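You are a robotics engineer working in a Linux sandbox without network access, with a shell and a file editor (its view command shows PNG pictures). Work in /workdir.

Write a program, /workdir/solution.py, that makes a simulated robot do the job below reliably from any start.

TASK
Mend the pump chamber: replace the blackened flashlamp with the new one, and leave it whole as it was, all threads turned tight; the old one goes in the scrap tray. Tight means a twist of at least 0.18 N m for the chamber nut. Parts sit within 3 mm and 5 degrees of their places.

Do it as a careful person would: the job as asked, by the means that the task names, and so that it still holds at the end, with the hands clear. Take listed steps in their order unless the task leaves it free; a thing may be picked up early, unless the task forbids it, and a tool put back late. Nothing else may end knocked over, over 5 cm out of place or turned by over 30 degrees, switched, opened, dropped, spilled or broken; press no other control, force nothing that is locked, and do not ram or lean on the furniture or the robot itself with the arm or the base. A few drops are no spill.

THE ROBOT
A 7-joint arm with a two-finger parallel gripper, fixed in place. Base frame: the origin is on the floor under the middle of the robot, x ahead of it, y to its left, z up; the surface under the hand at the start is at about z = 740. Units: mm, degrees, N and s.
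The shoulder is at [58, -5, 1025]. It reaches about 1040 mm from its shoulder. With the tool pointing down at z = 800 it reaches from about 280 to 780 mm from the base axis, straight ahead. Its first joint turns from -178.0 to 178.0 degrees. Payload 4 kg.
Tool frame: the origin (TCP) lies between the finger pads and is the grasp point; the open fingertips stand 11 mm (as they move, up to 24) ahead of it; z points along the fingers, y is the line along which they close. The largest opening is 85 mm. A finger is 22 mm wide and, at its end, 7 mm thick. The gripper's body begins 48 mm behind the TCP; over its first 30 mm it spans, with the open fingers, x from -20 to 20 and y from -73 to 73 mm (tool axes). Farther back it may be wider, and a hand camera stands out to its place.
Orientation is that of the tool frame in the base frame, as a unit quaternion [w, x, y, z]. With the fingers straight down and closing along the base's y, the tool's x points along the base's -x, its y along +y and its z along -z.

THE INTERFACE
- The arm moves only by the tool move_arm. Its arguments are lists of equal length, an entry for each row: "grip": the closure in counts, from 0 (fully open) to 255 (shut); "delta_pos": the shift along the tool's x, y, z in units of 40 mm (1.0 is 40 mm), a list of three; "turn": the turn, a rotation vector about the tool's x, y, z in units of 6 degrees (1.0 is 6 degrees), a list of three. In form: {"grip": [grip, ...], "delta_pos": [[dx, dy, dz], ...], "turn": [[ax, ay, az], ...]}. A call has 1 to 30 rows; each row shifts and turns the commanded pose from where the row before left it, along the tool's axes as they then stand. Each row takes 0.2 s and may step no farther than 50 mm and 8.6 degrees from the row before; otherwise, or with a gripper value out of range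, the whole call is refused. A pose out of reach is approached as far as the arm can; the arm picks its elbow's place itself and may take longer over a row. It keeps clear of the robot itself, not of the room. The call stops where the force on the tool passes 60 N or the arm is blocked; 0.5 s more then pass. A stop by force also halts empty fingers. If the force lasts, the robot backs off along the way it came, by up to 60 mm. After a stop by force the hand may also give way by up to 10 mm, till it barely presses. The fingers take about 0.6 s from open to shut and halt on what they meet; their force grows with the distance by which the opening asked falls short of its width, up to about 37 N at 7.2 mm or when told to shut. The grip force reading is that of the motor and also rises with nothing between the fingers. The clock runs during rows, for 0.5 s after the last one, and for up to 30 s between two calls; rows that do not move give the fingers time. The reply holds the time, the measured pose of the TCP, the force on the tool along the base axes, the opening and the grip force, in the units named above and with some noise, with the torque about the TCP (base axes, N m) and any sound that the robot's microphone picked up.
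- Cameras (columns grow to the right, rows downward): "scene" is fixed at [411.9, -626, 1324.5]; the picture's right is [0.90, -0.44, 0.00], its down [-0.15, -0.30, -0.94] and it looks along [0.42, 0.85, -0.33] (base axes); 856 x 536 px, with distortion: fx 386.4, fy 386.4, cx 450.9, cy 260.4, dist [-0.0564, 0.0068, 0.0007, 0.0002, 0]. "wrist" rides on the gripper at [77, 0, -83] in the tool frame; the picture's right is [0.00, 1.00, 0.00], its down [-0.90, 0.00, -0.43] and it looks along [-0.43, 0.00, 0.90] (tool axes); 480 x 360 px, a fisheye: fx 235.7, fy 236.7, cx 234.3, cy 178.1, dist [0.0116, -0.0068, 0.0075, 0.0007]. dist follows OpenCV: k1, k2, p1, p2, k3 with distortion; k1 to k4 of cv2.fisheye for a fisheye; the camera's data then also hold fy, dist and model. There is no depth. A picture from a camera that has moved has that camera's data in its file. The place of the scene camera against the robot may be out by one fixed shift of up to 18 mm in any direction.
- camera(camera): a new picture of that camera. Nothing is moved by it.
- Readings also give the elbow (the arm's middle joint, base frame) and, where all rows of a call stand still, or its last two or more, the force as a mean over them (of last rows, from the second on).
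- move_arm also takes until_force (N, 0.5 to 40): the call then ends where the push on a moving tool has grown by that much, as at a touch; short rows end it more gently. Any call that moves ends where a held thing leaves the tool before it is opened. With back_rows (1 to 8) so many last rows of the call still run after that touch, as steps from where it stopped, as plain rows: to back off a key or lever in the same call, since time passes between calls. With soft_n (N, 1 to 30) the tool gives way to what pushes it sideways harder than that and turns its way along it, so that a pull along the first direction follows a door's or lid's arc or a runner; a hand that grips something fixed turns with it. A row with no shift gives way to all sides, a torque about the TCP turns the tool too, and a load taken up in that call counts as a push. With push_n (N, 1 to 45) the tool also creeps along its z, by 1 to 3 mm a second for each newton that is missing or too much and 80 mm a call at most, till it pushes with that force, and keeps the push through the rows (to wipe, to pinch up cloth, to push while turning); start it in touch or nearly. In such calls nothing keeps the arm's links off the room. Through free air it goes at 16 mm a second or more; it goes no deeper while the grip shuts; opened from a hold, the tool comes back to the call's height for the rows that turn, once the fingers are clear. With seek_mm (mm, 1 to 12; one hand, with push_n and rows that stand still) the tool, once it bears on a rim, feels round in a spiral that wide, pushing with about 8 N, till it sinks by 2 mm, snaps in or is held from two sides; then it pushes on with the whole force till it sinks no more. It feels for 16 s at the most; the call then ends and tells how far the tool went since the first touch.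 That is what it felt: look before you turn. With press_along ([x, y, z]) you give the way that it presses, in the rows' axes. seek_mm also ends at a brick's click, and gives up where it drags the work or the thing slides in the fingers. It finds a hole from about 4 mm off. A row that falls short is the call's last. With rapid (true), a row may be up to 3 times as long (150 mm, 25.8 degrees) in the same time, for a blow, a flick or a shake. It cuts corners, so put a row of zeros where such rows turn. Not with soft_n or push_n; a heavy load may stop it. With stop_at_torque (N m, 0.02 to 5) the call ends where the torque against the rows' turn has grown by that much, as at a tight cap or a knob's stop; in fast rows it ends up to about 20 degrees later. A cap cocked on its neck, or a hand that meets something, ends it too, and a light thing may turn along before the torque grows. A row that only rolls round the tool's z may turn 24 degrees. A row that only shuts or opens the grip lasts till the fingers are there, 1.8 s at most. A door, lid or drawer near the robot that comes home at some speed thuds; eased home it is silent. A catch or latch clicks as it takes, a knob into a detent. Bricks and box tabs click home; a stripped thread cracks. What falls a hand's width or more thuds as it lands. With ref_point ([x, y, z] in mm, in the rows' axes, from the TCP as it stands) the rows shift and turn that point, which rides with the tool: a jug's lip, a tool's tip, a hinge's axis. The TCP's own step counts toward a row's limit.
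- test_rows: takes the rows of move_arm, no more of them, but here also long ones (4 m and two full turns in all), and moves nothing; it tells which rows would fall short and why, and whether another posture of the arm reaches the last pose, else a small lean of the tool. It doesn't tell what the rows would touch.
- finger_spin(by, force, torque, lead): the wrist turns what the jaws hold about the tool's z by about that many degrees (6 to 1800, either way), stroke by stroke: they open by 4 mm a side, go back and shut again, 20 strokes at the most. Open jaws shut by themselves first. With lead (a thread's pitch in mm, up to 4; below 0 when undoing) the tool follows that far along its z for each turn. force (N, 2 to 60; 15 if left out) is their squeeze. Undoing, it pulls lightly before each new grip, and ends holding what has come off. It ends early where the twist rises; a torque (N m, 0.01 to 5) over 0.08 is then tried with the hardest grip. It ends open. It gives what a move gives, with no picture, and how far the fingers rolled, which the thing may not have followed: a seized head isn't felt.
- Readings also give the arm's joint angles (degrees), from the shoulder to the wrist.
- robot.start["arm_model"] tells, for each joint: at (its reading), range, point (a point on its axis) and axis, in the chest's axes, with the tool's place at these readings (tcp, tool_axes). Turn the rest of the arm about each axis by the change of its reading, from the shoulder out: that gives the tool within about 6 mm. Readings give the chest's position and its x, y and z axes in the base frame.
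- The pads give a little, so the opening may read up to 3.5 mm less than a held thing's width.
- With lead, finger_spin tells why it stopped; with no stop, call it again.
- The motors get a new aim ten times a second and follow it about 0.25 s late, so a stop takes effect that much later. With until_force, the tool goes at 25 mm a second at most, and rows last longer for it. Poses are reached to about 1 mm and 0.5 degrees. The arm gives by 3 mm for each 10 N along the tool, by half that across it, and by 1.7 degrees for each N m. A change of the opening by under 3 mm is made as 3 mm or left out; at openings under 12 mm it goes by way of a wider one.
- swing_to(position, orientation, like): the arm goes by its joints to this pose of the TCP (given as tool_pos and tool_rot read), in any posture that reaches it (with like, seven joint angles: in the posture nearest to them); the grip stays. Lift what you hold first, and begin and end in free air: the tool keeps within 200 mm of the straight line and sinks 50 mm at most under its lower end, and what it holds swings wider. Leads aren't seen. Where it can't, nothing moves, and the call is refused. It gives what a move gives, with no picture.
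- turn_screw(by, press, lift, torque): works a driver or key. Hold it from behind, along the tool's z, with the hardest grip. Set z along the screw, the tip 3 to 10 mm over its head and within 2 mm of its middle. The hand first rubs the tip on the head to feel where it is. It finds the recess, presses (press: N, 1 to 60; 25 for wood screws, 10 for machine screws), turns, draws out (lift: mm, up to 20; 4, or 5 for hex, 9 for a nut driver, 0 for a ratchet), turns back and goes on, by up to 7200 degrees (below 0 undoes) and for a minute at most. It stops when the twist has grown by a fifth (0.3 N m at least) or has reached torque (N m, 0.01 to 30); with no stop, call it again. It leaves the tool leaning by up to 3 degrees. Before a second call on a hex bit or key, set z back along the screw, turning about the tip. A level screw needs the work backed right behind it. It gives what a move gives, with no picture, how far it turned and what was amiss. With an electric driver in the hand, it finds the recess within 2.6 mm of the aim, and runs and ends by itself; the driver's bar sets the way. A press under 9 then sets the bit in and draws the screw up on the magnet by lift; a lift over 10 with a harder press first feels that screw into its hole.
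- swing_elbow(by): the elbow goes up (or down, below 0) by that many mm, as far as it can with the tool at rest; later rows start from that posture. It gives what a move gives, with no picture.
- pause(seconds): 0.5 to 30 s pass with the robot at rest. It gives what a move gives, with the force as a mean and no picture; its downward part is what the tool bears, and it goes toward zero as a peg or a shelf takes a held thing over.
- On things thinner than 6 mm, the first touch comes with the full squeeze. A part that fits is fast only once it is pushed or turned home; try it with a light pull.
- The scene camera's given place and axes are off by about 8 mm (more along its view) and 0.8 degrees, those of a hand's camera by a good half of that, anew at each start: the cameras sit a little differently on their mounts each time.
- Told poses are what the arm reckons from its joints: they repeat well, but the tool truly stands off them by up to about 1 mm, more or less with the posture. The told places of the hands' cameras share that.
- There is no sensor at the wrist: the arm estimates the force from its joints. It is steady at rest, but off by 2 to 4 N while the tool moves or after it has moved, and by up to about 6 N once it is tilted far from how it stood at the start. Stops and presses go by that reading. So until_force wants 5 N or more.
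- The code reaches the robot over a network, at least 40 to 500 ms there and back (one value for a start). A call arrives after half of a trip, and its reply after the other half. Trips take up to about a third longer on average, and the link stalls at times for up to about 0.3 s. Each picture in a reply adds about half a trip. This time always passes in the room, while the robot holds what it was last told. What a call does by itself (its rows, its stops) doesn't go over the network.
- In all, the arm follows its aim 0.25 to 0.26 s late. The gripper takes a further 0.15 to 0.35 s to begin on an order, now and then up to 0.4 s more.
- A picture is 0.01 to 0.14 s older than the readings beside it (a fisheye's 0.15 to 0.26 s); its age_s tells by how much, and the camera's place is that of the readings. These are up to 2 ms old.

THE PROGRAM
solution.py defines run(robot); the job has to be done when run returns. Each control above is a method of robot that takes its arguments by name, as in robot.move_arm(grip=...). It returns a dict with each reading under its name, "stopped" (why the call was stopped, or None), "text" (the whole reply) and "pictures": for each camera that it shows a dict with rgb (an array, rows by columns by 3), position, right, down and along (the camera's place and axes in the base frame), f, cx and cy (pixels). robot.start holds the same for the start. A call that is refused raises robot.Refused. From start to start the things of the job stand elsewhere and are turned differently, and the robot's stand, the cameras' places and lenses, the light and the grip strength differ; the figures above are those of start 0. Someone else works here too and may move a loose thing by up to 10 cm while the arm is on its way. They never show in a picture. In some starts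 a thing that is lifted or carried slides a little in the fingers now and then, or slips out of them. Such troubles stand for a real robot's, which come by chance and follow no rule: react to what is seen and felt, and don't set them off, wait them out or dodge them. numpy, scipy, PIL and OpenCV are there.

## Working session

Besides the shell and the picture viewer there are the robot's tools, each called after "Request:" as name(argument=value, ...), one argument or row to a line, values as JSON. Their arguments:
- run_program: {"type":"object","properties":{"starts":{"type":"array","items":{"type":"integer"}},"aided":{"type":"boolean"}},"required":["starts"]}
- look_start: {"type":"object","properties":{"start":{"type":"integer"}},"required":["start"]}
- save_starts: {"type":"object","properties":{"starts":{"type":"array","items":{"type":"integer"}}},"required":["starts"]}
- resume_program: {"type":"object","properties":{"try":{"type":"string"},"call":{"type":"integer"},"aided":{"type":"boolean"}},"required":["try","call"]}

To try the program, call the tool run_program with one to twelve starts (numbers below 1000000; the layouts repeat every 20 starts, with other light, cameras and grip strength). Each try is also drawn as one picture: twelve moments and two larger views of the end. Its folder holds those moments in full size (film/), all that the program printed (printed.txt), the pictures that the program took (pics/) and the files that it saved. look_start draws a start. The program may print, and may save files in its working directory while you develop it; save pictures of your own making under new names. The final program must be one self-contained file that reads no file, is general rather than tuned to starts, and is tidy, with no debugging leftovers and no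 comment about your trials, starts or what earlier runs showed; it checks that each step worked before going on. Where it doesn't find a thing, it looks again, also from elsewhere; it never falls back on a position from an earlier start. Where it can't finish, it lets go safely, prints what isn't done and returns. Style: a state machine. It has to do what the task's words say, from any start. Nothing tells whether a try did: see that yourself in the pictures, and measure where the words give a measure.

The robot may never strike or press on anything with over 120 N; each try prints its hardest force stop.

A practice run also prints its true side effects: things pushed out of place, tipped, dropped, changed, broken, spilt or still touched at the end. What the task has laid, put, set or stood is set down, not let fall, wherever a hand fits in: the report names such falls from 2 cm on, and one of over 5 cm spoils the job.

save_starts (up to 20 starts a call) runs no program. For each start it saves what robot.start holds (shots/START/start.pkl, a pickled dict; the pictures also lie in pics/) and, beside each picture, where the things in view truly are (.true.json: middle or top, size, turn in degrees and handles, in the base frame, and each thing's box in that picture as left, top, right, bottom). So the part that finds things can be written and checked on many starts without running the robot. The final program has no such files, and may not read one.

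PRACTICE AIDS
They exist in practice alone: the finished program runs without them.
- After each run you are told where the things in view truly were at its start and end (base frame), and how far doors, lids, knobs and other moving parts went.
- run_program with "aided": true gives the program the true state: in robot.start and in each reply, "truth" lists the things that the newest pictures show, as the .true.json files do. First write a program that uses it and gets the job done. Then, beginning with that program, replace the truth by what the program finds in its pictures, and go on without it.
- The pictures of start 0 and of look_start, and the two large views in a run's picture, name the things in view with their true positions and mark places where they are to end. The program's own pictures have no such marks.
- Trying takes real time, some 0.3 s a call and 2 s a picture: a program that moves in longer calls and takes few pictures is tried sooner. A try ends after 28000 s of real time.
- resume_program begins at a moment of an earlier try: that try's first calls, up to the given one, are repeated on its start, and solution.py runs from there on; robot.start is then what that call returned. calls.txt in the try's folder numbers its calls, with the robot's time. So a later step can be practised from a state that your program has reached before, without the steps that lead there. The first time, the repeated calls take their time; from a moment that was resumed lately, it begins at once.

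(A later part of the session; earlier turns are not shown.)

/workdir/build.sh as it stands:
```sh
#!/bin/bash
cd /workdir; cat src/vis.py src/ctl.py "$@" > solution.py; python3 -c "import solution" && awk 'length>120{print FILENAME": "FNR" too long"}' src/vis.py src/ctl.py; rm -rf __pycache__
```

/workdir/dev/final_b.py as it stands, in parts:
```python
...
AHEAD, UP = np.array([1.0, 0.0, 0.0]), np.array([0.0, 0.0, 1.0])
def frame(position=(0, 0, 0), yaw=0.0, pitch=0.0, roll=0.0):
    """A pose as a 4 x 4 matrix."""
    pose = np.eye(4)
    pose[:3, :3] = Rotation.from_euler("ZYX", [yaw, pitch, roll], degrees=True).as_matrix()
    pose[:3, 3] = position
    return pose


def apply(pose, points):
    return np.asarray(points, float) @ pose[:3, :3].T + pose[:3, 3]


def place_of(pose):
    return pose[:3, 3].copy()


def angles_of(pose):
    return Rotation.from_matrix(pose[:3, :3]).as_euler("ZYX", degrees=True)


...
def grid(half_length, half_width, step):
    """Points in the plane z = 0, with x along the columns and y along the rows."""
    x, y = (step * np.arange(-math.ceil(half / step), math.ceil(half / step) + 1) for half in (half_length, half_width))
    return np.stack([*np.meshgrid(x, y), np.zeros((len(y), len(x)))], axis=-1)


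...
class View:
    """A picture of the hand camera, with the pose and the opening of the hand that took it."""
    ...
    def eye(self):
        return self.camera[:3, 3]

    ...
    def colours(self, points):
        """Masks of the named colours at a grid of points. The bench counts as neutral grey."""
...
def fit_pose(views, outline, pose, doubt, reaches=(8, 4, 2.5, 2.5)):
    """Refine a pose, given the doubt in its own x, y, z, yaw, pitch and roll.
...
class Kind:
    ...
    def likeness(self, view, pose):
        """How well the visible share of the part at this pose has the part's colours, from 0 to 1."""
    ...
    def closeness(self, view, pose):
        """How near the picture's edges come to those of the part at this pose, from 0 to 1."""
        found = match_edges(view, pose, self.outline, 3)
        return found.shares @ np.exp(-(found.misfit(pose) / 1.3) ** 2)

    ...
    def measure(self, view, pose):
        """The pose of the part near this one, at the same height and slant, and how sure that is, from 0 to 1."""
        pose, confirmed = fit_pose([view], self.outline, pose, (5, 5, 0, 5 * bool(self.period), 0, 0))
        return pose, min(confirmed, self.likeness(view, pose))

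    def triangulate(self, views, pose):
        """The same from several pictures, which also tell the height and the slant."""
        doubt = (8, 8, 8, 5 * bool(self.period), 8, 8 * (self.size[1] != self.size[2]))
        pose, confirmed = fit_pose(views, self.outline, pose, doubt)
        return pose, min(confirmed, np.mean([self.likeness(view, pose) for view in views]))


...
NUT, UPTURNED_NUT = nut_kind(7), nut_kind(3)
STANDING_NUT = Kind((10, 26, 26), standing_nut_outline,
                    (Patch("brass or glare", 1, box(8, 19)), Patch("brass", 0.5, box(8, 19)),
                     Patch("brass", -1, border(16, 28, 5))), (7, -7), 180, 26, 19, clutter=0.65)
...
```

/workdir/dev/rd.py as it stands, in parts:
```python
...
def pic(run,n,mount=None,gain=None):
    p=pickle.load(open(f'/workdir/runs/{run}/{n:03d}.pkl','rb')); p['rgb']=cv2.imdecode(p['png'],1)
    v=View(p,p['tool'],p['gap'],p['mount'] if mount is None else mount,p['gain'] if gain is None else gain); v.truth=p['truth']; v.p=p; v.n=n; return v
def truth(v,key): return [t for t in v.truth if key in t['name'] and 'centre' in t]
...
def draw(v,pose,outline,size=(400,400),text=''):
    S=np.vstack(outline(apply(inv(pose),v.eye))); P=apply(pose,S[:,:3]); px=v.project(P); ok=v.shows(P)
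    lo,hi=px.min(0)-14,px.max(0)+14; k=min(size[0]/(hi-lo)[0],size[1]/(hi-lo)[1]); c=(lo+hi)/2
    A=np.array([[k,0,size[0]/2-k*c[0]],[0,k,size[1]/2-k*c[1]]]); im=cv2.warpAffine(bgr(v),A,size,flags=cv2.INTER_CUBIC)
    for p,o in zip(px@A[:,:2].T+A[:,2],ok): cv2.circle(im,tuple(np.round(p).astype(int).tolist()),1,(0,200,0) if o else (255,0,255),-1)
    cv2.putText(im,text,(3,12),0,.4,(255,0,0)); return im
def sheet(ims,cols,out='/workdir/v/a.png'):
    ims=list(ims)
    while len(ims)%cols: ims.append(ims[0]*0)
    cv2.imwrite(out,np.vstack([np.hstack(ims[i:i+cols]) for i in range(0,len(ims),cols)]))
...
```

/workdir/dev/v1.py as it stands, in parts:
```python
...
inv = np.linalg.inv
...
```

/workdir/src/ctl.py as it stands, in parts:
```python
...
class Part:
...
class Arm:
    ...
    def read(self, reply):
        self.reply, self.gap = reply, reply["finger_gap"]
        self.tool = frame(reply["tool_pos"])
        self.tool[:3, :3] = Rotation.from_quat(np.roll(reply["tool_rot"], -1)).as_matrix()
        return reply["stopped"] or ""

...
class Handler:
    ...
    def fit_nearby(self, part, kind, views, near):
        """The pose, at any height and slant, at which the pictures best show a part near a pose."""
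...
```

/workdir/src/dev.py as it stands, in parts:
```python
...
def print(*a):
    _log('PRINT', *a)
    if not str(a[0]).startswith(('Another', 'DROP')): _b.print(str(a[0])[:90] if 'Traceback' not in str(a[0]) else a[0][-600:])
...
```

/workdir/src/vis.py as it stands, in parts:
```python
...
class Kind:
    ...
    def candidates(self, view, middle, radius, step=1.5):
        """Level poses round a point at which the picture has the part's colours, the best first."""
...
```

View /workdir/v/a.png

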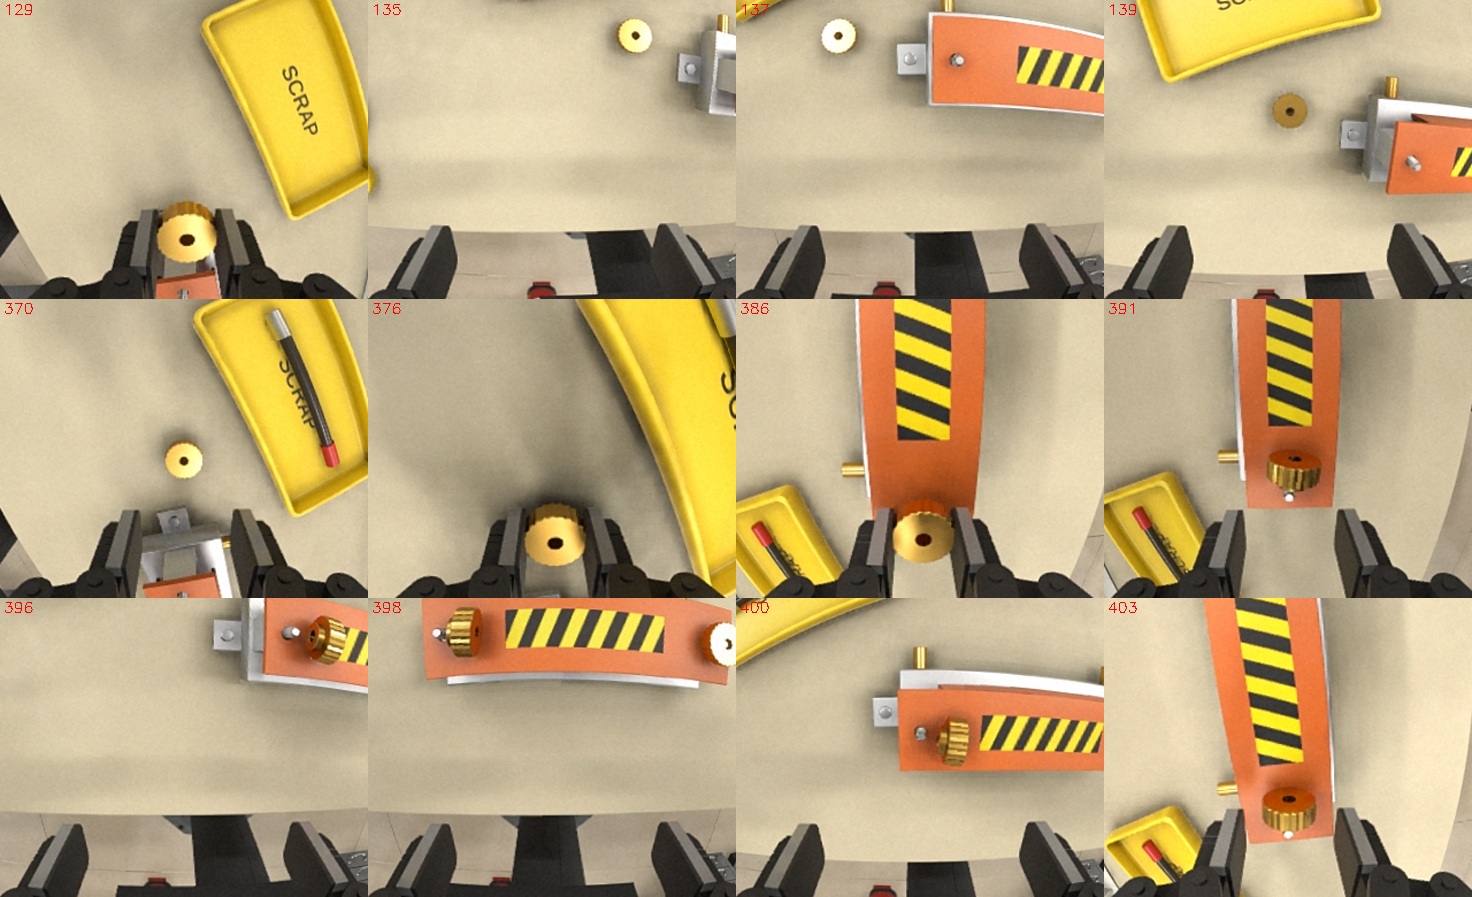

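```bash
cd /workdir && ./build.sh src/dev.py
```

```text
(no output)
```

Request:
run_program(
  starts=[5004],
  aided=true,
)

```text
start 5004: the program ran to its end; ended at 1478 s after 426 calls; force stops 0; side effects: none; picture: runs/049_start5004/film.png
truly, at the start (base frame, mm): new flashlamp middle [518.0, -173.0, 746.0], turned -1.0 degrees; chamber cover middle [490.0, -20.0, 783.0], turned -90.0 degrees; chamber nut middle [490.0, 61.0, 808.0], turned -90.0 degrees; chamber nut middle [490.0, -101.0, 808.0], turned -90.0 degrees; scrap tray top [602.0, 165.0, 744.0], turned -73.0 degrees; pump chamber leaflet middle [804.0, -133.0, 873.0], turned -84.0 degrees; scrap tray middle [602.0, 165.0, 751.0], turned -73.0 degrees
truly, at the end (base frame, mm): chamber cover middle [490.0, -19.0, 783.0], turned -90.0 degrees; chamber nut middle [490.0, 61.0, 808.0], turned 61.0 degrees; chamber nut middle [490.0, -101.0, 808.0], turned 21.0 degrees; blackened flashlamp middle [600.0, 164.0, 750.0], turned -73.0 degrees; scrap tray top [602.0, 165.0, 744.0], turned -73.0 degrees; scrap tray middle [602.0, 165.0, 751.0], turned -73.0 degrees; pump chamber leaflet middle [804.0, -133.0, 873.0], turned -84.0 degrees
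The new lamp is in, the chamber is shut and tight, and the old lamp is in the scrap tray.
```

```bash
cd /workdir && grep -n -E 'nut|STATE|touch|felt| cal ' runs/049_start5004/log.txt | cut -c1-175 | awk 'NR<=40 || /SET_NUT/{f=1} /REMOVE_COVER/{f=0} f' | head -90
```

```text
1:   25.6 touch True [1.72, 0.04, 11.95] [-1.5, -1.0, -0.6]
2:   30.0 touch True [1.22, 0.04, 12.05] [-1.2, -1.3, -0.2]
3:   31.6 felt 800.7 60.7
4:   31.6 STATE -> CALIBRATE
5:   51.3 STATE -> TAKE_STOCK
6:   51.3 cal [-5.53, 2.58, 11.32] [489.73, -20.08, 739.7] -90.06 [1.0, 1.0, 1.0]
9:   62.1 STATE -> REMOVE_NUT
10:   66.7 park nut [82.0, 90.0, 7.0]
11:   79.0 touch True [-0.35, -0.42, 20.0] [-0.4, -0.4, 0.0]
12:   83.4 touch True [0.05, -0.52, 20.2] [-1.6, 0.1, 0.1]
13:   85.0 felt 814.7 75.0
14:   87.9 sees approach nut seated #16 True q 0.9 shift [0.07, -0.44] true-est [0.3, 0.5, 0.3] yaw -90.0 tilt 0
15:   91.9 sees approach nut seated #17 True q 0.88 shift [0.2, 0.11] true-est [0.1, 0.4, 0.3] yaw -90.0 tilt 0
20:  293.1 hold nut #18 [0.0, 22.0] pitch 0.0 z 93.5 None true-est [0.3, -0.2, 0.8] yaw -33.0 tilt 0
21:  300.6 hold nut #19 [0.0, 22.0] pitch 0.0 z 95.5 None true-est [0.3, -0.4, 0.8] yaw 126.0 tilt 0
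22:  312.0 touch True [0.25, 0.17, 13.4] [-1.1, -0.8, 0.9]
23:  312.0 hold nut #20 [0.0, 22.0] pitch 0.0 z 6.4 None true-est [0.2, 0.0, 0.9] yaw 126.0 tilt 0
24:  312.0 lower nut True dz -0.6
25:  319.0 sees transfer nut loose #21 True q 0.93 shift [-0.15, 0.15] true-est [0.5, 0.0, 0.3] yaw 126.0 tilt 0
26:  319.0 STATE -> REMOVE_NUT
27:  325.2 park nut [-162.0, 18.0, 7.0]
28:  337.2 touch True [0.19, 0.18, 20.0] [-1.8, -0.5, 0.1]
29:  341.3 touch True [0.19, 0.28, 20.0] [-1.4, -0.5, 0.2]
30:  342.8 felt 814.7 75.0
31:  345.7 sees approach nut seated #24 True q 0.91 shift [0.09, -0.63] true-est [0.1, 0.7, 0.3] yaw -90.0 tilt 0
32:  349.8 sees approach nut seated #25 True q 0.88 shift [-0.14, 0.07] true-est [0.2, 0.6, 0.3] yaw -90.0 tilt 0
37:  553.7 hold nut #26 [0.0, 20.0] pitch 0.0 z 95.3 None true-est [0.2, -0.0, -0.0] yaw 29.0 tilt 1
38:  558.9 hold nut #27 [0.0, 20.0] pitch 0.0 z 94.9 None true-est [-0.0, -0.5, 0.4] yaw -113.0 tilt 0
39:  569.9 touch True [0.01, -0.0, 14.3] [-1.0, 0.8, 0.7]
40:  569.9 hold nut #28 [0.0, 20.0] pitch 0.0 z 7.3 None true-est [0.1, 0.1, 0.0] yaw -113.0 tilt 0
41:  569.9 lower nut True dz 0.3
42:  576.8 sees transfer nut loose #29 True q 1.0 shift [0.06, -0.19] true-est [0.1, 0.3, 0.3] yaw -114.0 tilt 0
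49:  616.3 touch True [0.27, -0.19, 14.0] [-0.9, 0.5, -1.4]
53:  623.1 STATE -> REMOVE_REFLECTOR
59:  662.5 touch True [0.87, -0.4, 13.8] [-1.9, 0.0, -0.1]
63:  669.4 STATE -> READ_POLARITY
64:  674.7 STATE -> SCRAP_OLD_LAMP
70:  709.8 touch True [0.14, -0.29, 13.8] [-2.3, 0.0, 1.2]
74:  716.7 STATE -> FIT_NEW_LAMP
80:  749.0 touch True [0.47, 0.58, 14.0] [-0.4, -0.6, 0.2]
85:  755.5 STATE -> FIT_REFLECTOR
91:  788.5 touch True [0.47, -0.65, 14.3] [-1.5, -0.8, 0.6]
96:  806.0 touch True [0.17, 0.68, 20.0] [-1.2, -0.1, 1.5]
97:  810.4 touch True [0.27, 0.68, 20.1] [-1.6, -0.2, 0.5]
98:  812.0 felt 793.7 54.0
99:  812.0 STATE -> FIT_COVER
105:  845.1 touch True [0.17, 0.56, 14.1] [-0.2, -1.2, -0.1]
110:  861.4 touch True [-0.13, -0.62, 20.1] [-1.4, 0.4, 3.0]
111:  865.6 touch True [0.07, -0.72, 20.0] [-0.7, -0.6, 1.6]
112:  867.1 felt 800.7 61.0
113:  867.1 STATE -> SET_NUT
114:  873.6 sees approach nut loose #78 True q 0.95 shift [0.27, 0.03] true-est [0.2, -0.0, 0.3] yaw 126.0 tilt 0
115:  882.2 sees approach nut loose #79 True q 0.94 shift [-0.25, -0.13] true-est [0.5, 0.1, 0.3] yaw 126.0 tilt 0
116:  883.9 sees pick_up nut loose #80 True q 0.93 shift [-0.1, -0.17] true-est [0.6, 0.3, 0.3] yaw 126.0 tilt 0
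117:  888.7 hold nut #81 [0.02, 18.0] pitch 0.0 z 95.0 None true-est [0.7, -0.4, 0.3] yaw 126.0 tilt 0
118:  892.5 hold nut #82 [0.02, 18.0] pitch 0.0 z 94.3 None true-est [-0.3, -0.6, 0.0] yaw 38.0 tilt 0
119:  898.6 touch True [-0.03, 0.9, 14.1] [0.1, 2.0, 1.5]
120:  898.6 hold nut #83 [0.02, 18.0] pitch 0.0 z 74.1 None true-est [0.0, -0.5, 0.2] yaw 37.0 tilt 0
121:  898.6 hold nut #84 [0.02, 18.0] pitch 0.0 z 74.1 None true-est [0.0, -0.5, 0.2] yaw 37.0 tilt 0
122:  898.6 lower nut True dz 0.1
123:  903.5 sees transfer nut seated #85 True q 0.98 shift [-0.08, 0.07] true-est [0.2, 0.3, 0.3] yaw 37.0 tilt 0
124:  903.5 STATE -> RUN_DOWN_NUT
125:  906.0 sees approach nut seated #86 True q 0.99 shift [0.08, -0.02] true-est [0.1, 0.4, 0.3] yaw 37.0 tilt 0
126:  909.6 sees approach nut seated #87 True q 0.96 shift [-0.12, -0.08] true-est [0.2, 0.4, 0.3] yaw 37.0 tilt 0
132: 1123.0 touch True [-0.11, -0.06, 20.0] [-0.3, 0.2, 0.9]
133: 1127.4 touch True [-0.21, 0.04, 19.9] [-0.2, 0.4, 0.3]
134: 1129.0 felt 814.6 74.9
135: 1129.0 STATE -> SET_NUT
136: 1136.5 sees approach nut loose #88 True q 1.0 shift [-0.21, 0.08] true-est [0.3, 0.2, 0.3] yaw -114.0 tilt 0
137: 1145.1 sees approach nut loose #89 True q 1.0 shift [0.34, 0.35] true-est [-0.1, -0.1, 0.3] yaw -114.0 tilt 0
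138: 1146.7 sees pick_up nut loose #90 True q 0.98 shift [-1.04, 0.19] true-est [-0.0, -0.3, 0.3] yaw -113.0 tilt 0
139: 1151.6 hold nut #91 [0.33, 18.0] pitch 0.0 z 94.1 None true-est [0.3, 0.2, 0.2] yaw -113.0 tilt 0
140: 1157.5 hold nut #92 [0.33, 18.0] pitch 0.0 z 93.9 None true-est [-0.0, 0.3, 0.4] yaw 79.0 tilt 1
141: 1164.0 touch True [0.24, 0.4, 13.8] [-1.2, 0.8, 0.9]
142: 1164.0 hold nut #93 [0.33, 18.0] pitch 0.0 z 73.8 None true-est [0.0, 0.3, 0.5] yaw 79.0 tilt 0
143: 1164.0 hold nut #94 [0.33, 18.0] pitch 0.0 z 73.8 None true-est [0.0, 0.3, 0.5] yaw 79.0 tilt 0
144: 1164.0 lower nut True dz -0.2
145: 1168.9 sees transfer nut seated #95 True q 1.0 shift [0.12, 0.27] true-est [0.1, 0.4, 0.3] yaw 79.0 tilt 0
146: 1168.9 STATE -> RUN_DOWN_NUT
147: 1171.5 sees approach nut seated #96 True q 1.0 shift [-0.1, -0.44] true-est [0.2, 0.8, 0.3] yaw 79.0 tilt 0
148: 1175.2 sees approach nut seated #97 True q 0.95 shift [0.03, 0.33] true-est [0.2, 0.5, 0.3] yaw 79.0 tilt 0
154: 1381.3 touch True [-0.2, -0.33, 20.2] [0.2, -0.5, -0.4]
155: 1385.2 touch True [0.1, -0.03, 20.3] [-0.3, -0.1, 0.6]
156: 1386.8 felt 814.9 75.2
157: 1386.8 STATE -> TIGHTEN_NUTS
158: 1390.5 sees approach nut seated #98 True q 0.91 shift [-0.1, -0.06] true-est [0.2, 0.5, 0.3] yaw 34.0 tilt 0
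159: 1394.7 sees approach nut seated #99 True q 0.86 shift [0.11, 0.17] true-est [0.1, 0.3, 0.3] yaw 34.0 tilt 0
165: 1431.6 sees approach nut seated #100 True q 0.91 shift [0.26, 0.11] true-est [-0.0, 0.5, 0.3] yaw 62.0 tilt 0
166: 1435.9 sees approach nut seated #101 True q 0.83 shift [-0.14, 0.28] true-est [0.1, 0.2, 0.3] yaw 62.0 tilt 0
172: 1467.5 STATE -> INSPECT
```

```bash
cd /workdir/dev && cat > rp.py <<'E'
from rd import *
import json
def loader(run,ref):
    r=pic(ref,60); rel=inv(r.told)@r.tool
    def load(n,gap):
        j=json.load(open(f'/workdir/runs/{run}/pics/{n:03d}_wrist.json')); j['rgb']=cv2.imread(f'/workdir/runs/{run}/pics/{n:03d}_wrist.png')[...,::-1]
        j.setdefault('f',j.get('fx'))
        v=View(j,np.eye(4),gap,r.p['mount'],r.p['gain']); v.tool=v.told@rel; v.n=n; return v
    return load,r.p['chamber']
E
python3 - <<'E'
from rp import *
load,ch=loader('048_start5004','049_start5004')
pose=frame((512.5,140,ch[2,3]+7),76)
ims=[]
for n,g in (370,40),(374,40),(376,25):
    v=load(n,g); pose,q=NUT.measure(v,pose); print(n,place_of(pose),q,place_of(inv(v.tool)@pose),place_of(v.tool)); ims.append(draw(v,pose,NUT.outline,(300,300),str(n)))
x,_,z=place_of(inv(v.tool)@pose); hold=frame((x,0,z),roll=180)
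for n in 379,382,386,387:
    v=load(n,25); sl=np.arange(-3,12.5,.5); sc=np.array([NUT.closeness(v,v.tool@frame(s*UP)@hold) for s in sl]); print(n,place_of(v.tool),sc[:18])
    if sc.max()>sc[sl<=1].max()+.1: hold=frame(sl[sc.argmax()]*UP)@hold
    p,c=fit_pose([v],NUT.outline,v.tool@hold,(5,5,5,0,5,0)); print('  hold',place_of(hold),'free',place_of(inv(v.tool)@p),angles_of(p),c, 'dz',(v.tool@hold)[2,3]-ch[2,3]-74)
    ims.append(draw(v,v.tool@hold,NUT.outline,(300,300),str(n)))
print(apply(ch,(-81,0,74)))
for n in 110,114:
    v=load(n,40); print(place_of(NUT.measure(v,ch@frame((-81,0,68)))[0]))
v=pic('049_start5004',94); ims.append(draw(v,v.tool@v.p['hold'],NUT.outline,(300,300),'good')); print(place_of(v.tool))
sheet(ims,4)
E
sed -n 368,392p ../runs/048_start5004/calls.txt | tr '\n' ';'
```

```text
370 [509.96 138.67 746.7 ] 1.0 [  1.39   0.8  104.73] [508.72 137.84 851.43]
374 [510.1 139.  746.7] 1.0 [ 0.57  0.93 18.44] [509.05 138.72 765.14]
376 [509.34 139.08 746.7 ] 0.96875 [ 0.53  0.04 18.65] [509.16 138.63 765.35]
379 [509.56 138.41 852.89] [0.14 0.15 0.2  0.34 0.59 0.85 0.93 0.76 0.5  0.31 0.2  0.16 0.13 0.12 0.12 0.13 0.12 0.11]
  hold [ 0.53  0.   18.65] free [ 1.24  0.03 17.75] [75.69 -0.81  0.29] 0.96875 dz 20.539788312305063
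382 [489.55  61.02 852.68] [0.16 0.12 0.13 0.12 0.13 0.13 0.17 0.27 0.45 0.65 0.76 0.72 0.59 0.48 0.41 0.34 0.28 0.2 ]
  hold [ 0.53  0.   20.65] free [ 3.35 -0.07 17.35] [-89.85  -1.26   0.04] 0.9574468085106385 dz 18.336156987853087
386 [489.8   60.81 836.78] [0.09 0.13 0.19 0.3  0.49 0.69 0.77 0.72 0.56 0.48 0.41 0.33 0.24 0.16 0.11 0.09 0.08 0.11]
  hold [ 0.53  0.   20.65] free [ 2.7   0.05 18.16] [-90.33   2.25   0.03] 0.9583333333333333 dz 2.435987056764475
387 [489.82  60.8  836.68] [0.11 0.14 0.19 0.3  0.49 0.7  0.78 0.7  0.57 0.48 0.41 0.32 0.23 0.16 0.1  0.11 0.12 0.19]
  hold [ 0.53  0.   20.65] free [ 2.7   0.02 18.16] [-90.34   2.09   0.03] 0.9791666666666666 dz 2.335987056764452
[489.81  60.92 813.7 ]
[489.88  60.49 807.7 ]
[489.8   60.59 807.7 ]
[490.   61.1 831.5]
368 1198.5 s move_arm;369 1200.6 s move_arm;370 1200.7 s camera;371 1202.5 s move_arm;372 1202.5 s camera;373 1204.1 s move_arm;374 1204.2 s camera;375 1211.1 s move_arm;376 1212.8 s move_arm;377 1212.9 s camera;378 1216.7 s move_arm;379 1218.7 s move_arm;380 1218.7 s camera;381 1220.5 s move_arm;382 1220.5 s camera;383 1222.1 s move_arm;384 1222.2 s camera;385 1227.0 s move_arm;386 1228.2 s move_arm;387 1229.8 s move_arm;388 1229.8 s camera;389 1231.6 s move_arm;390 1231.6 s camera;391 1233.2 s move_arm;392 1233.3 s camera;
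```

View /workdir/v/a.png

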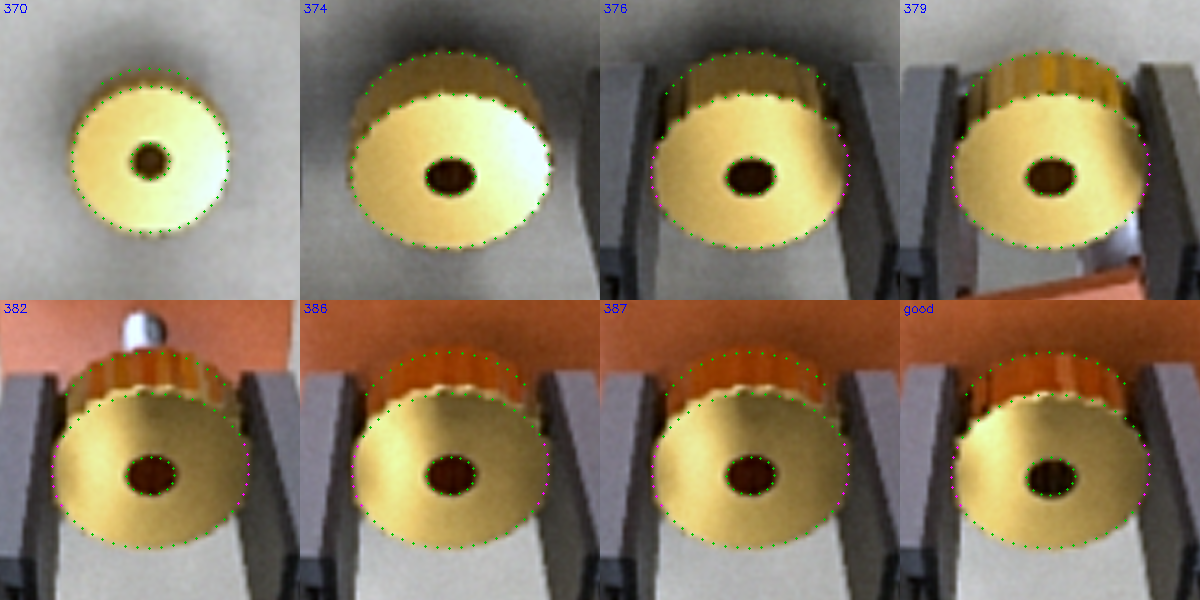

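```bash
cd /workdir/dev && cat > t30.py <<'E'
from rd import *
import os,pickle
KEY = {'nut': 'nut', 'cover': 'chamber cover', 'reflector': 'refl', 'old lamp': 'black', 'new lamp': 'new'}
seqs=[]
for d in sorted(glob.glob('/workdir/runs/0[2-4]*')):
    if not os.path.exists(d+'/log.txt'): continue
    run=os.path.basename(d); cur=None
    for l in open(d+'/log.txt'):
        m=re.search(r'sees pick_up (.*) loose #(\d+)',l)
        if re.search(r'sees (approach|transfer)|STATE',l): cur=None
        m=re.search(r' hold ([a-z ]+) #(\d+)',l)
        if m:
            if cur is None: cur=dict(run=run,name=m[1],ns=[]); seqs.append(cur)
            cur['ns'].append(int(m[2]))
out=[]
for s in seqs:
    T=[]
    for n in s['ns']:
        try: p=pickle.load(open(f"/workdir/runs/{s['run']}/{n:03d}.pkl",'rb'))
        except Exception: continue
        ts=[apply(inv(p['tool']),t['centre']) for t in p['truth'] if KEY[s['name']] in t['name'] and 'centre' in t]
        if ts and p.get('hold') is not None:
            t=min(ts,key=norm)
            if norm(t)<50: T.append((n,t,place_of(p['hold'])))
    if len(T)>1:
        s['T']=T; out.append(s)
        d=T[-1][1]-T[0][2]; 
        if abs(d[0])>1.7 or abs(d[2])>2.2: print(s['run'],s['name'],'hold',T[0][2][[0,2]],[(n,np.round(t[[0,2]],1).tolist()) for n,t,h in T][:4])
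print(len(out)); pickle.dump(out,open('holds.pk','wb'))
E
python3 t30.py | cut -c1-170 | tail -60
```

```text
023_start14 nut hold [ 0. 20.] [(39, [0.7, 20.4]), (40, [-0.9, 22.9]), (41, [0.1, 22.7])]
023_start18 nut hold [ 0. 20.] [(18, [0.4, 21.8]), (19, [0.0, 23.0]), (20, [0.0, 27.4])]
023_start18 cover hold [ 0.09 19.3 ] [(40, [0.4, 19.2]), (41, [-0.3, 18.4]), (42, [0.3, 23.2])]
023_start18 reflector hold [ 0.52 16.1 ] [(80, [0.2, 16.3]), (81, [0.5, 19.3]), (82, [0.4, 19.6])]
023_start28 cover hold [-0.04 19.5 ] [(46, [0.1, 18.2]), (47, [0.2, 18.4]), (48, [-0.4, 23.6])]
027_start4 nut hold [-0.18 18.  ] [(32, [-1.5, 18.6]), (33, [-2.5, 19.0]), (34, [-2.0, 18.7])]
030_start22 nut hold [ 0.19 19.2 ] [(32, [-0.5, 21.0]), (33, [-1.4, 20.2]), (34, [-1.5, 20.4])]
030_start28 cover hold [-0.13 20.2 ] [(40, [-0.2, 24.2]), (41, [-0.7, 24.3]), (42, [0.0, 23.9])]
030_start3 reflector hold [-0.22 15.7 ] [(94, [-4.3, 15.8]), (95, [-4.6, 16.0]), (96, [-3.5, 15.4]), (97, [-3.8, 15.2])]
030_start30 reflector hold [ 0.22 18.3 ] [(54, [1.7, 18.4]), (55, [1.8, 17.8]), (56, [1.7, 23.6])]
030_start30 cover hold [ 0.23 20.4 ] [(113, [0.3, 20.1]), (114, [-0.0, 20.0]), (115, [-0.3, 24.8])]
030_start4 nut hold [-0.21 19.4 ] [(31, [-1.0, 20.3]), (32, [-2.3, 20.0]), (33, [-2.2, 20.3])]
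031_start19 new lamp hold [ 0.37 20.5 ] [(11, [-0.3, 17.7]), (12, [-0.1, 17.4]), (13, [-0.1, 17.2])]
032_start45 reflector hold [-0.33 18.4 ] [(52, [-0.6, 17.8]), (53, [-0.3, 22.5]), (54, [-0.6, 22.8])]
032_start51 reflector hold [-0.1 16.3] [(72, [1.3, 16.8]), (73, [0.2, 20.3]), (74, [0.6, 20.3]), (75, [0.6, 20.3])]
032_start52 reflector hold [ 0.91 17.9 ] [(43, [0.4, 17.7]), (44, [0.3, 23.3]), (45, [1.0, 22.8])]
034_start0 nut hold [ 0. 20.] [(17, [1.7, 21.3]), (18, [1.2, 24.4]), (19, [1.1, 24.3])]
034_start14 nut hold [ 0.51 18.8 ] [(20, [-1.4, 20.8]), (21, [-1.4, 21.9]), (22, [-1.1, 22.4])]
044_start2018 nut hold [ 0.45 17.7 ] [(20, [-2.3, 17.5]), (21, [-2.4, 18.4]), (22, [-2.3, 17.7])]
045_start3005 reflector hold [-0.37 16.6 ] [(95, [-0.3, 15.6]), (96, [0.1, 15.9]), (97, [0.0, 20.9]), (98, [0.0, 20.9])]
045_start3014 cover hold [-0.67 19.8 ] [(94, [-0.2, 23.0]), (95, [-0.3, 22.7]), (96, [-0.2, 22.2]), (97, [-0.2, 22.2])]
045_start3037 reflector hold [-0.55 16.3 ] [(44, [0.6, 16.1]), (45, [1.2, 18.4]), (46, [1.0, 18.9])]
049_start5004 reflector hold [-0.37 16.1 ] [(65, [-0.3, 27.8]), (66, [-0.2, 28.3]), (67, [0.0, 28.1]), (68, [0.0, 28.1])]
479
```

```bash
cd /workdir/dev && python3 - <<'E'
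from rp import *
import pickle
out=pickle.load(open('holds.pk','rb')); n=0
for s in out:
    if int(s['run'][:3])<32: continue
    T=s['T']; n+=1
    if abs(T[-1][2][2]-T[0][2][2])>.1 or T[0][2][2]>21.5: print(s['run'],s['name'],[(np.round(t[[0,2]],1).tolist(),round(h[2],1).item()) for _,t,h in T][:3])
print(n)
load,ch=loader('048_start5004','049_start5004')
V=[load(k,85) for k in (396,398,400)]
p,q=STANDING_NUT.triangulate(V,frame((488,43,814),-96)); print(place_of(p),angles_of(p),q,[STANDING_NUT.likeness(v,p) for v in V])
v=load(403,40); p2,c=fit_pose([v],STANDING_NUT.outline,p,(5,5,0,5,0,0)); print(place_of(p2),c,STANDING_NUT.likeness(v,p2))
for lv in 12,7,0,-7:
    pts=apply(p2,grid(3,9,1.5))+lv*UP; C=v.colours(pts); print(lv,{k:round(m.mean().item(),2) for k,m in C.items() if m.any()})
E
```

```text
032_start41 nut [([0.7, 21.9], 20.0), ([0.3, 21.8], 21.5), ([0.1, 22.1], 21.5)]
032_start42 nut [([0.3, 20.7], 20.0), ([1.1, 21.2], 22.0), ([0.4, 20.8], 22.0)]
032_start42 nut [([0.3, 20.9], 20.0), ([0.7, 20.9], 21.5), ([0.7, 21.0], 21.5)]
032_start45 reflector [([-0.6, 17.8], 18.4), ([-0.3, 22.5], 18.4), ([-0.6, 22.8], 22.9)]
032_start47 nut [([0.9, 20.9], 20.0), ([2.0, 20.6], 21.5), ([1.2, 20.4], 21.5)]
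032_start47 reflector [([1.7, 19.3], 16.9), ([1.1, 18.9], 18.9), ([1.8, 18.9], 18.9)]
032_start48 nut [([-0.0, 21.3], 20.0), ([-0.1, 21.1], 22.0), ([-0.2, 21.1], 22.0)]
032_start49 nut [([0.8, 20.3], 20.0), ([0.6, 21.6], 20.0), ([0.5, 21.6], 23.0)]
032_start51 reflector [([1.3, 16.8], 16.3), ([0.2, 20.3], 16.3), ([0.6, 20.3], 19.3)]
032_start52 reflector [([0.4, 17.7], 17.9), ([0.3, 23.3], 17.9), ([1.0, 22.8], 22.4)]
034_start0 nut [([1.7, 21.3], 20.0), ([1.2, 24.4], 22.5), ([1.1, 24.3], 25.0)]
034_start11 nut [([-0.9, 19.7], 19.1), ([-0.9, 21.1], 19.1), ([-0.7, 21.2], 21.1)]
034_start13 nut [([-0.6, 21.3], 20.0), ([0.3, 21.7], 22.0), ([-0.4, 21.7], 22.0)]
034_start13 nut [([-0.7, 20.6], 20.0), ([-0.1, 20.7], 20.0), ([0.2, 21.0], 21.5)]
034_start14 nut [([-1.4, 20.8], 18.8), ([-1.4, 21.9], 18.8), ([-1.1, 22.4], 20.3)]
045_start3000 nut [([-0.1, 22.4], 22.3), ([0.2, 21.8], 22.3), ([-0.2, 22.2], 22.3)]
045_start3005 reflector [([-0.3, 15.6], 16.6), ([0.1, 15.9], 16.6), ([0.0, 20.9], 16.6)]
045_start3009 nut [([0.2, 21.6], 20.0), ([-0.1, 21.5], 22.0), ([0.2, 21.6], 22.0)]
045_start3009 nut [([0.4, 21.5], 20.0), ([0.3, 21.7], 22.5), ([1.0, 21.5], 22.5)]
045_start3014 nut [([0.5, 19.6], 20.0), ([-0.3, 21.3], 20.0), ([0.6, 21.5], 21.5)]
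045_start3014 cover [([-0.2, 23.0], 19.8), ([-0.3, 22.7], 22.8), ([-0.2, 22.2], 22.8)]
045_start3037 reflector [([0.6, 16.1], 16.3), ([1.2, 18.4], 16.3), ([1.0, 18.9], 19.3)]
045_start3062 nut [([0.3, 21.7], 20.0), ([0.9, 22.0], 22.0), ([-0.1, 21.7], 22.0)]
046_start3037 cover [([0.5, 26.2], 26.9), ([1.6, 26.8], 26.9), ([0.4, 26.0], 26.9)]
049_start5004 nut [([-0.2, 21.2], 20.0), ([0.3, 21.2], 22.0), ([0.2, 21.1], 22.0)]
049_start5004 reflector [([-0.3, 27.8], 16.1), ([-0.2, 28.3], 28.1), ([0.0, 28.1], 28.1)]
247
[487.66  43.18 813.51] [-96.66  -0.05   0.  ] 0.6564102564102564 [np.float64(0.5384615384615384), np.float64(0.47692307692307695), np.float64(0.9538461538461539)]
[487.64  42.96 813.51] 0.9010416666666666 0.0
12 {'dark': 0.11, 'orange': 0.03, 'yellow': 0.78, 'brass': 0.97, 'brass or glare': 0.97, 'washed out': 0.03}
7 {'dark': 0.23, 'orange': 0.09, 'yellow': 0.58, 'brass': 0.91, 'brass or glare': 0.91}
0 {'dark': 0.8, 'orange': 0.69, 'yellow': 0.03, 'brass': 0.31, 'brass or glare': 0.31}
-7 {'dark': 1.0, 'orange': 1.0}
```

```bash
cd /workdir/dev && cat t21.py; echo ------; cat t20.py | head -40
```

```text
from rd import *
from dataclasses import replace
K=STANDING_NUT
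for name,k in (('now',K),('b',replace(K,patches=(Patch("brass or glare", .85, box(8, 19)), Patch("brass", -.9, border(16, 28, 5)))))):
  out=[]
  for r,ns in ('043_start2018',range(28,34)),('044_start2018',range(9,14)):
    for n in ns:
        v=pic(r,n); b=v.p['chamber'][2,3]; T=F=(0,0)
        for g,c in k.candidates(v,np.array([450,60,b+13]),300):
            p,q=k.measure(v,g)
            if norm(place_of(p)[:2]-(519,133))<6: T=(round(float(c),2),round(float(q),2))
            elif q*c>F[0]*F[1]: F=(round(float(c),2),round(float(q),2))
        out.append(f'{T}/{F}')
  print(name,*out)
for n in 17,18,19:
    v=pic('044_start2018',n); P=frame((520.3,134.2,752.8),32.7); p,c=fit_pose([v],K.outline,P,(5,5,0,5,0,0)); print(round(c,2),round(K.likeness(v,p),2))
------
from rd import *
import sol, time
class H(sol.Handler):
    def __init__(s,v): s.chamber=v.p['chamber']; s.parts=[]
cases=[]
for f in sorted(glob.glob('../runs/03[024]_*/log.txt')):
    for n in re.findall(r'nearby nut \(7,\) #(\d+)',open(f).read()): cases.append((f.split('/')[2],int(n)))
cases=[c for c in cases if not c[0].startswith('034') or c[0].endswith('t14')]
cases+=[('043_start2018',n) for n in (18,21,24,27)]; ims=[]
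for r,n in cases:
    V=[pic(r,k) for k in (n-2,n-1,n)]; h=H(V[0]); near=frame(apply(V[2].tool,(77-.18*223-10,0,0)),90); T={tuple(t['centre']):t for v in V for t in truth(v,'nut')}.values()
    if not T: continue
    T=sorted(T,key=lambda t:norm((t['centre']-place_of(near))[:2])); t=T[0]
    p=sol.Part('nut',sol.NUT,near,h.chamber@frame((81*np.sign((inv(h.chamber)@near)[0,3]),0,74))); out=[]
    for k in sol.NUT_ATTITUDES[0 if t['tilt']==90 else 2:]:
        t0=time.time(); P,q=h.fit_nearby(p,k,V,near); out.append(f"{q:.2f}/{min(norm(u['centre']-place_of(P)) for u in T):.0f}")
    print(r,n,'tilt',t['tilt'],'dist',int(norm((t['centre']-place_of(near))[:2])),out,round(time.time()-t0))
    if t['tilt']==90 or q>.52: ims.append(draw(V[2],P,k.outline,(200,200),f'{r[-6:]} {n} {q:.2f}')); print('   ',angles_of(P),P[2,3],[round(k.likeness(v,P),2) for v in V])
sheet(ims,5)
```

```bash
cd /workdir/dev && nproc; ls -la sol.py; cat ../src/vis.py ../src/ctl.py > sol_b.py; cat > t31.py <<'E'
from rp import *
import sol_b as sol, time
from dataclasses import replace
K=replace(sol.STANDING_NUT,levels=eval(sys.argv[1]))
class H(sol.Handler):
    def __init__(s,ch): s.chamber=ch; s.parts=[]
cases=[]
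for f in sorted(glob.glob('../runs/03[024]_*/log.txt')+glob.glob('../runs/045_*/log.txt')):
    for n in re.findall(r'nearby nut \(7,\) #(\d+)',open(f).read())[:4]: cases.append((f.split('/')[2],int(n)))
cases=[c for c in cases if not c[0].startswith('034') or c[0].endswith('t14')]
cases+=[('043_start2018',n) for n in (18,21,24,27)]; pos=[];neg=[]
for r,n in cases:
    V=[pic(r,k) for k in (n-2,n-1,n)]; h=H(V[0].p['chamber']); near=frame(apply(V[2].tool,(77-.18*223-10,0,0)),90); T={tuple(t['centre']):t for v in V for t in truth(v,'nut')}.values()
    if not T: continue
    T=sorted(T,key=lambda t:norm((t['centre']-place_of(near))[:2])); t=T[0]
    p=sol.Part('nut',sol.NUT,near,h.chamber@frame((81*np.sign((inv(h.chamber)@near)[0,3]),0,74)))
    P,q=h.fit_nearby(p,K,V,near); u=min(T,key=lambda u:norm(u['centre']-place_of(P)))
    if abs(u['tilt']-90)<15 and norm(u['centre']-place_of(P))<5: pos.append(round(float(q),2))
    else: neg.append((round(float(q),2),'MISS' if abs(t['tilt']-90)<15 else ''))
print(sys.argv[1],'pos',sorted(pos),'neg',sorted(neg)[-6:],[x for x in neg if x[1]],len(neg))
out=[]
for r,ns in ('043_start2018',range(28,34)),('044_start2018',range(9,14)):
    for n in ns:
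        v=pic(r,n); b=v.p['chamber'][2,3]; T=F=(0,0)
        for g,c in K.candidates(v,np.array([450,60,b+13]),300):
            p,q=K.measure(v,g)
            if norm(place_of(p)[:2]-(519,133))<6: T=(round(float(c),2),round(float(q),2))
            elif q*c>F[0]*F[1]: F=(round(float(c),2),round(float(q),2))
        out.append(f'{T}/{F}'.replace(' ',''))
print('  wide',*out)
load,ch=loader('048_start5004','049_start5004'); h=H(ch); near=ch@frame((-81,0,74)); p=sol.Part('nut',sol.NUT,near,near)
for ns in (396,398,400),(416,418,420):
    P,q=h.fit_nearby(p,K,[load(k,85) for k in ns],near); print('  5004',place_of(P),round(q,2),round(K.measure(load(403,40),P)[1],2))
E
for lv in "(7,-7)" "(11,4)" "(9,)"; do OMP_NUM_THREADS=1 timeout 560 python3 t31.py "$lv" > "/tmp/o$lv" 2>&1 & done; wait; cat /tmp/o\(*
```

```text
2
-rw-r--r-- 1 agent agent 57959 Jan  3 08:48 sol.py
(11,4) pos [0.74, 0.78, 0.78] neg [(0.61, ''), (0.61, ''), (0.63, ''), (0.67, ''), (0.68, ''), (0.72, '')] [(0.5, 'MISS'), (0.35, 'MISS'), (0.47, 'MISS'), (0.55, 'MISS')] 51
  wide (0.96,0.97)/(0.97,0.52) (0.99,0.82)/(0.91,0.81) (0,0)/(0.89,0.83) (1.0,0.9)/(0.79,0.82) (0.93,0.99)/(0.94,0.64) (0.94,0.74)/(0.86,0.62) (0,0)/(0.97,0.55) (0.98,0.81)/(0.9,0.79) (0,0)/(0.89,0.78) (1.0,0.99)/(0.78,0.82) (0.85,0.97)/(0.98,0.59)
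  5004 [487.66  43.19 813.51] 0.77 0.65
  5004 [487.62  43.17 813.55] 0.86 0.65
(7,-7) pos [0.67, 0.71, 0.8, 0.83, 0.94] neg [(0.63, ''), (0.65, ''), (0.67, ''), (0.67, ''), (0.68, ''), (0.72, '')] [(0.41, 'MISS'), (0.4, 'MISS')] 49
  wide (0.97,0.97)/(0.97,0.5) (0.98,0.84)/(0.93,0.81) (0.99,0.92)/(0.77,0.87) (1.0,0.96)/(0.94,0.89) (0.99,0.99)/(0.85,0.75) (0.98,0.74)/(0.93,0.84) (0,0)/(0.92,0.59) (1.0,0.81)/(0.93,0.78) (0.99,0.98)/(0.78,0.87) (1.0,0.99)/(0.94,0.88) (0.96,0.97)/(0.89,0.69)
  5004 [487.66  43.19 813.51] 0.66 0.0
  5004 [487.62  43.17 813.55] 0.68 0.0
(9,) pos [0.67, 0.74, 0.78, 0.8] neg [(0.65, ''), (0.66, ''), (0.71, ''), (0.72, ''), (0.76, ''), (0.78, '')] [(0.44, 'MISS'), (0.41, 'MISS'), (0.56, 'MISS')] 50
  wide (0.95,0.97)/(0.93,0.68) (0.92,0.83)/(0.89,0.78) (0,0)/(0.87,0.78) (1.0,0.9)/(0.77,0.89) (0.82,0.99)/(0.94,0.64) (0.92,0.74)/(0.93,0.68) (0,0)/(0.93,0.56) (0.94,0.81)/(0.87,0.79) (0.73,0.81)/(0.77,0.85) (1.0,0.99)/(0.77,0.89) (0.79,0.44)/(0.94,0.59)
  5004 [487.66  43.19 813.53] 0.78 0.9
  5004 [487.63  43.17 813.55] 0.86 0.9
```

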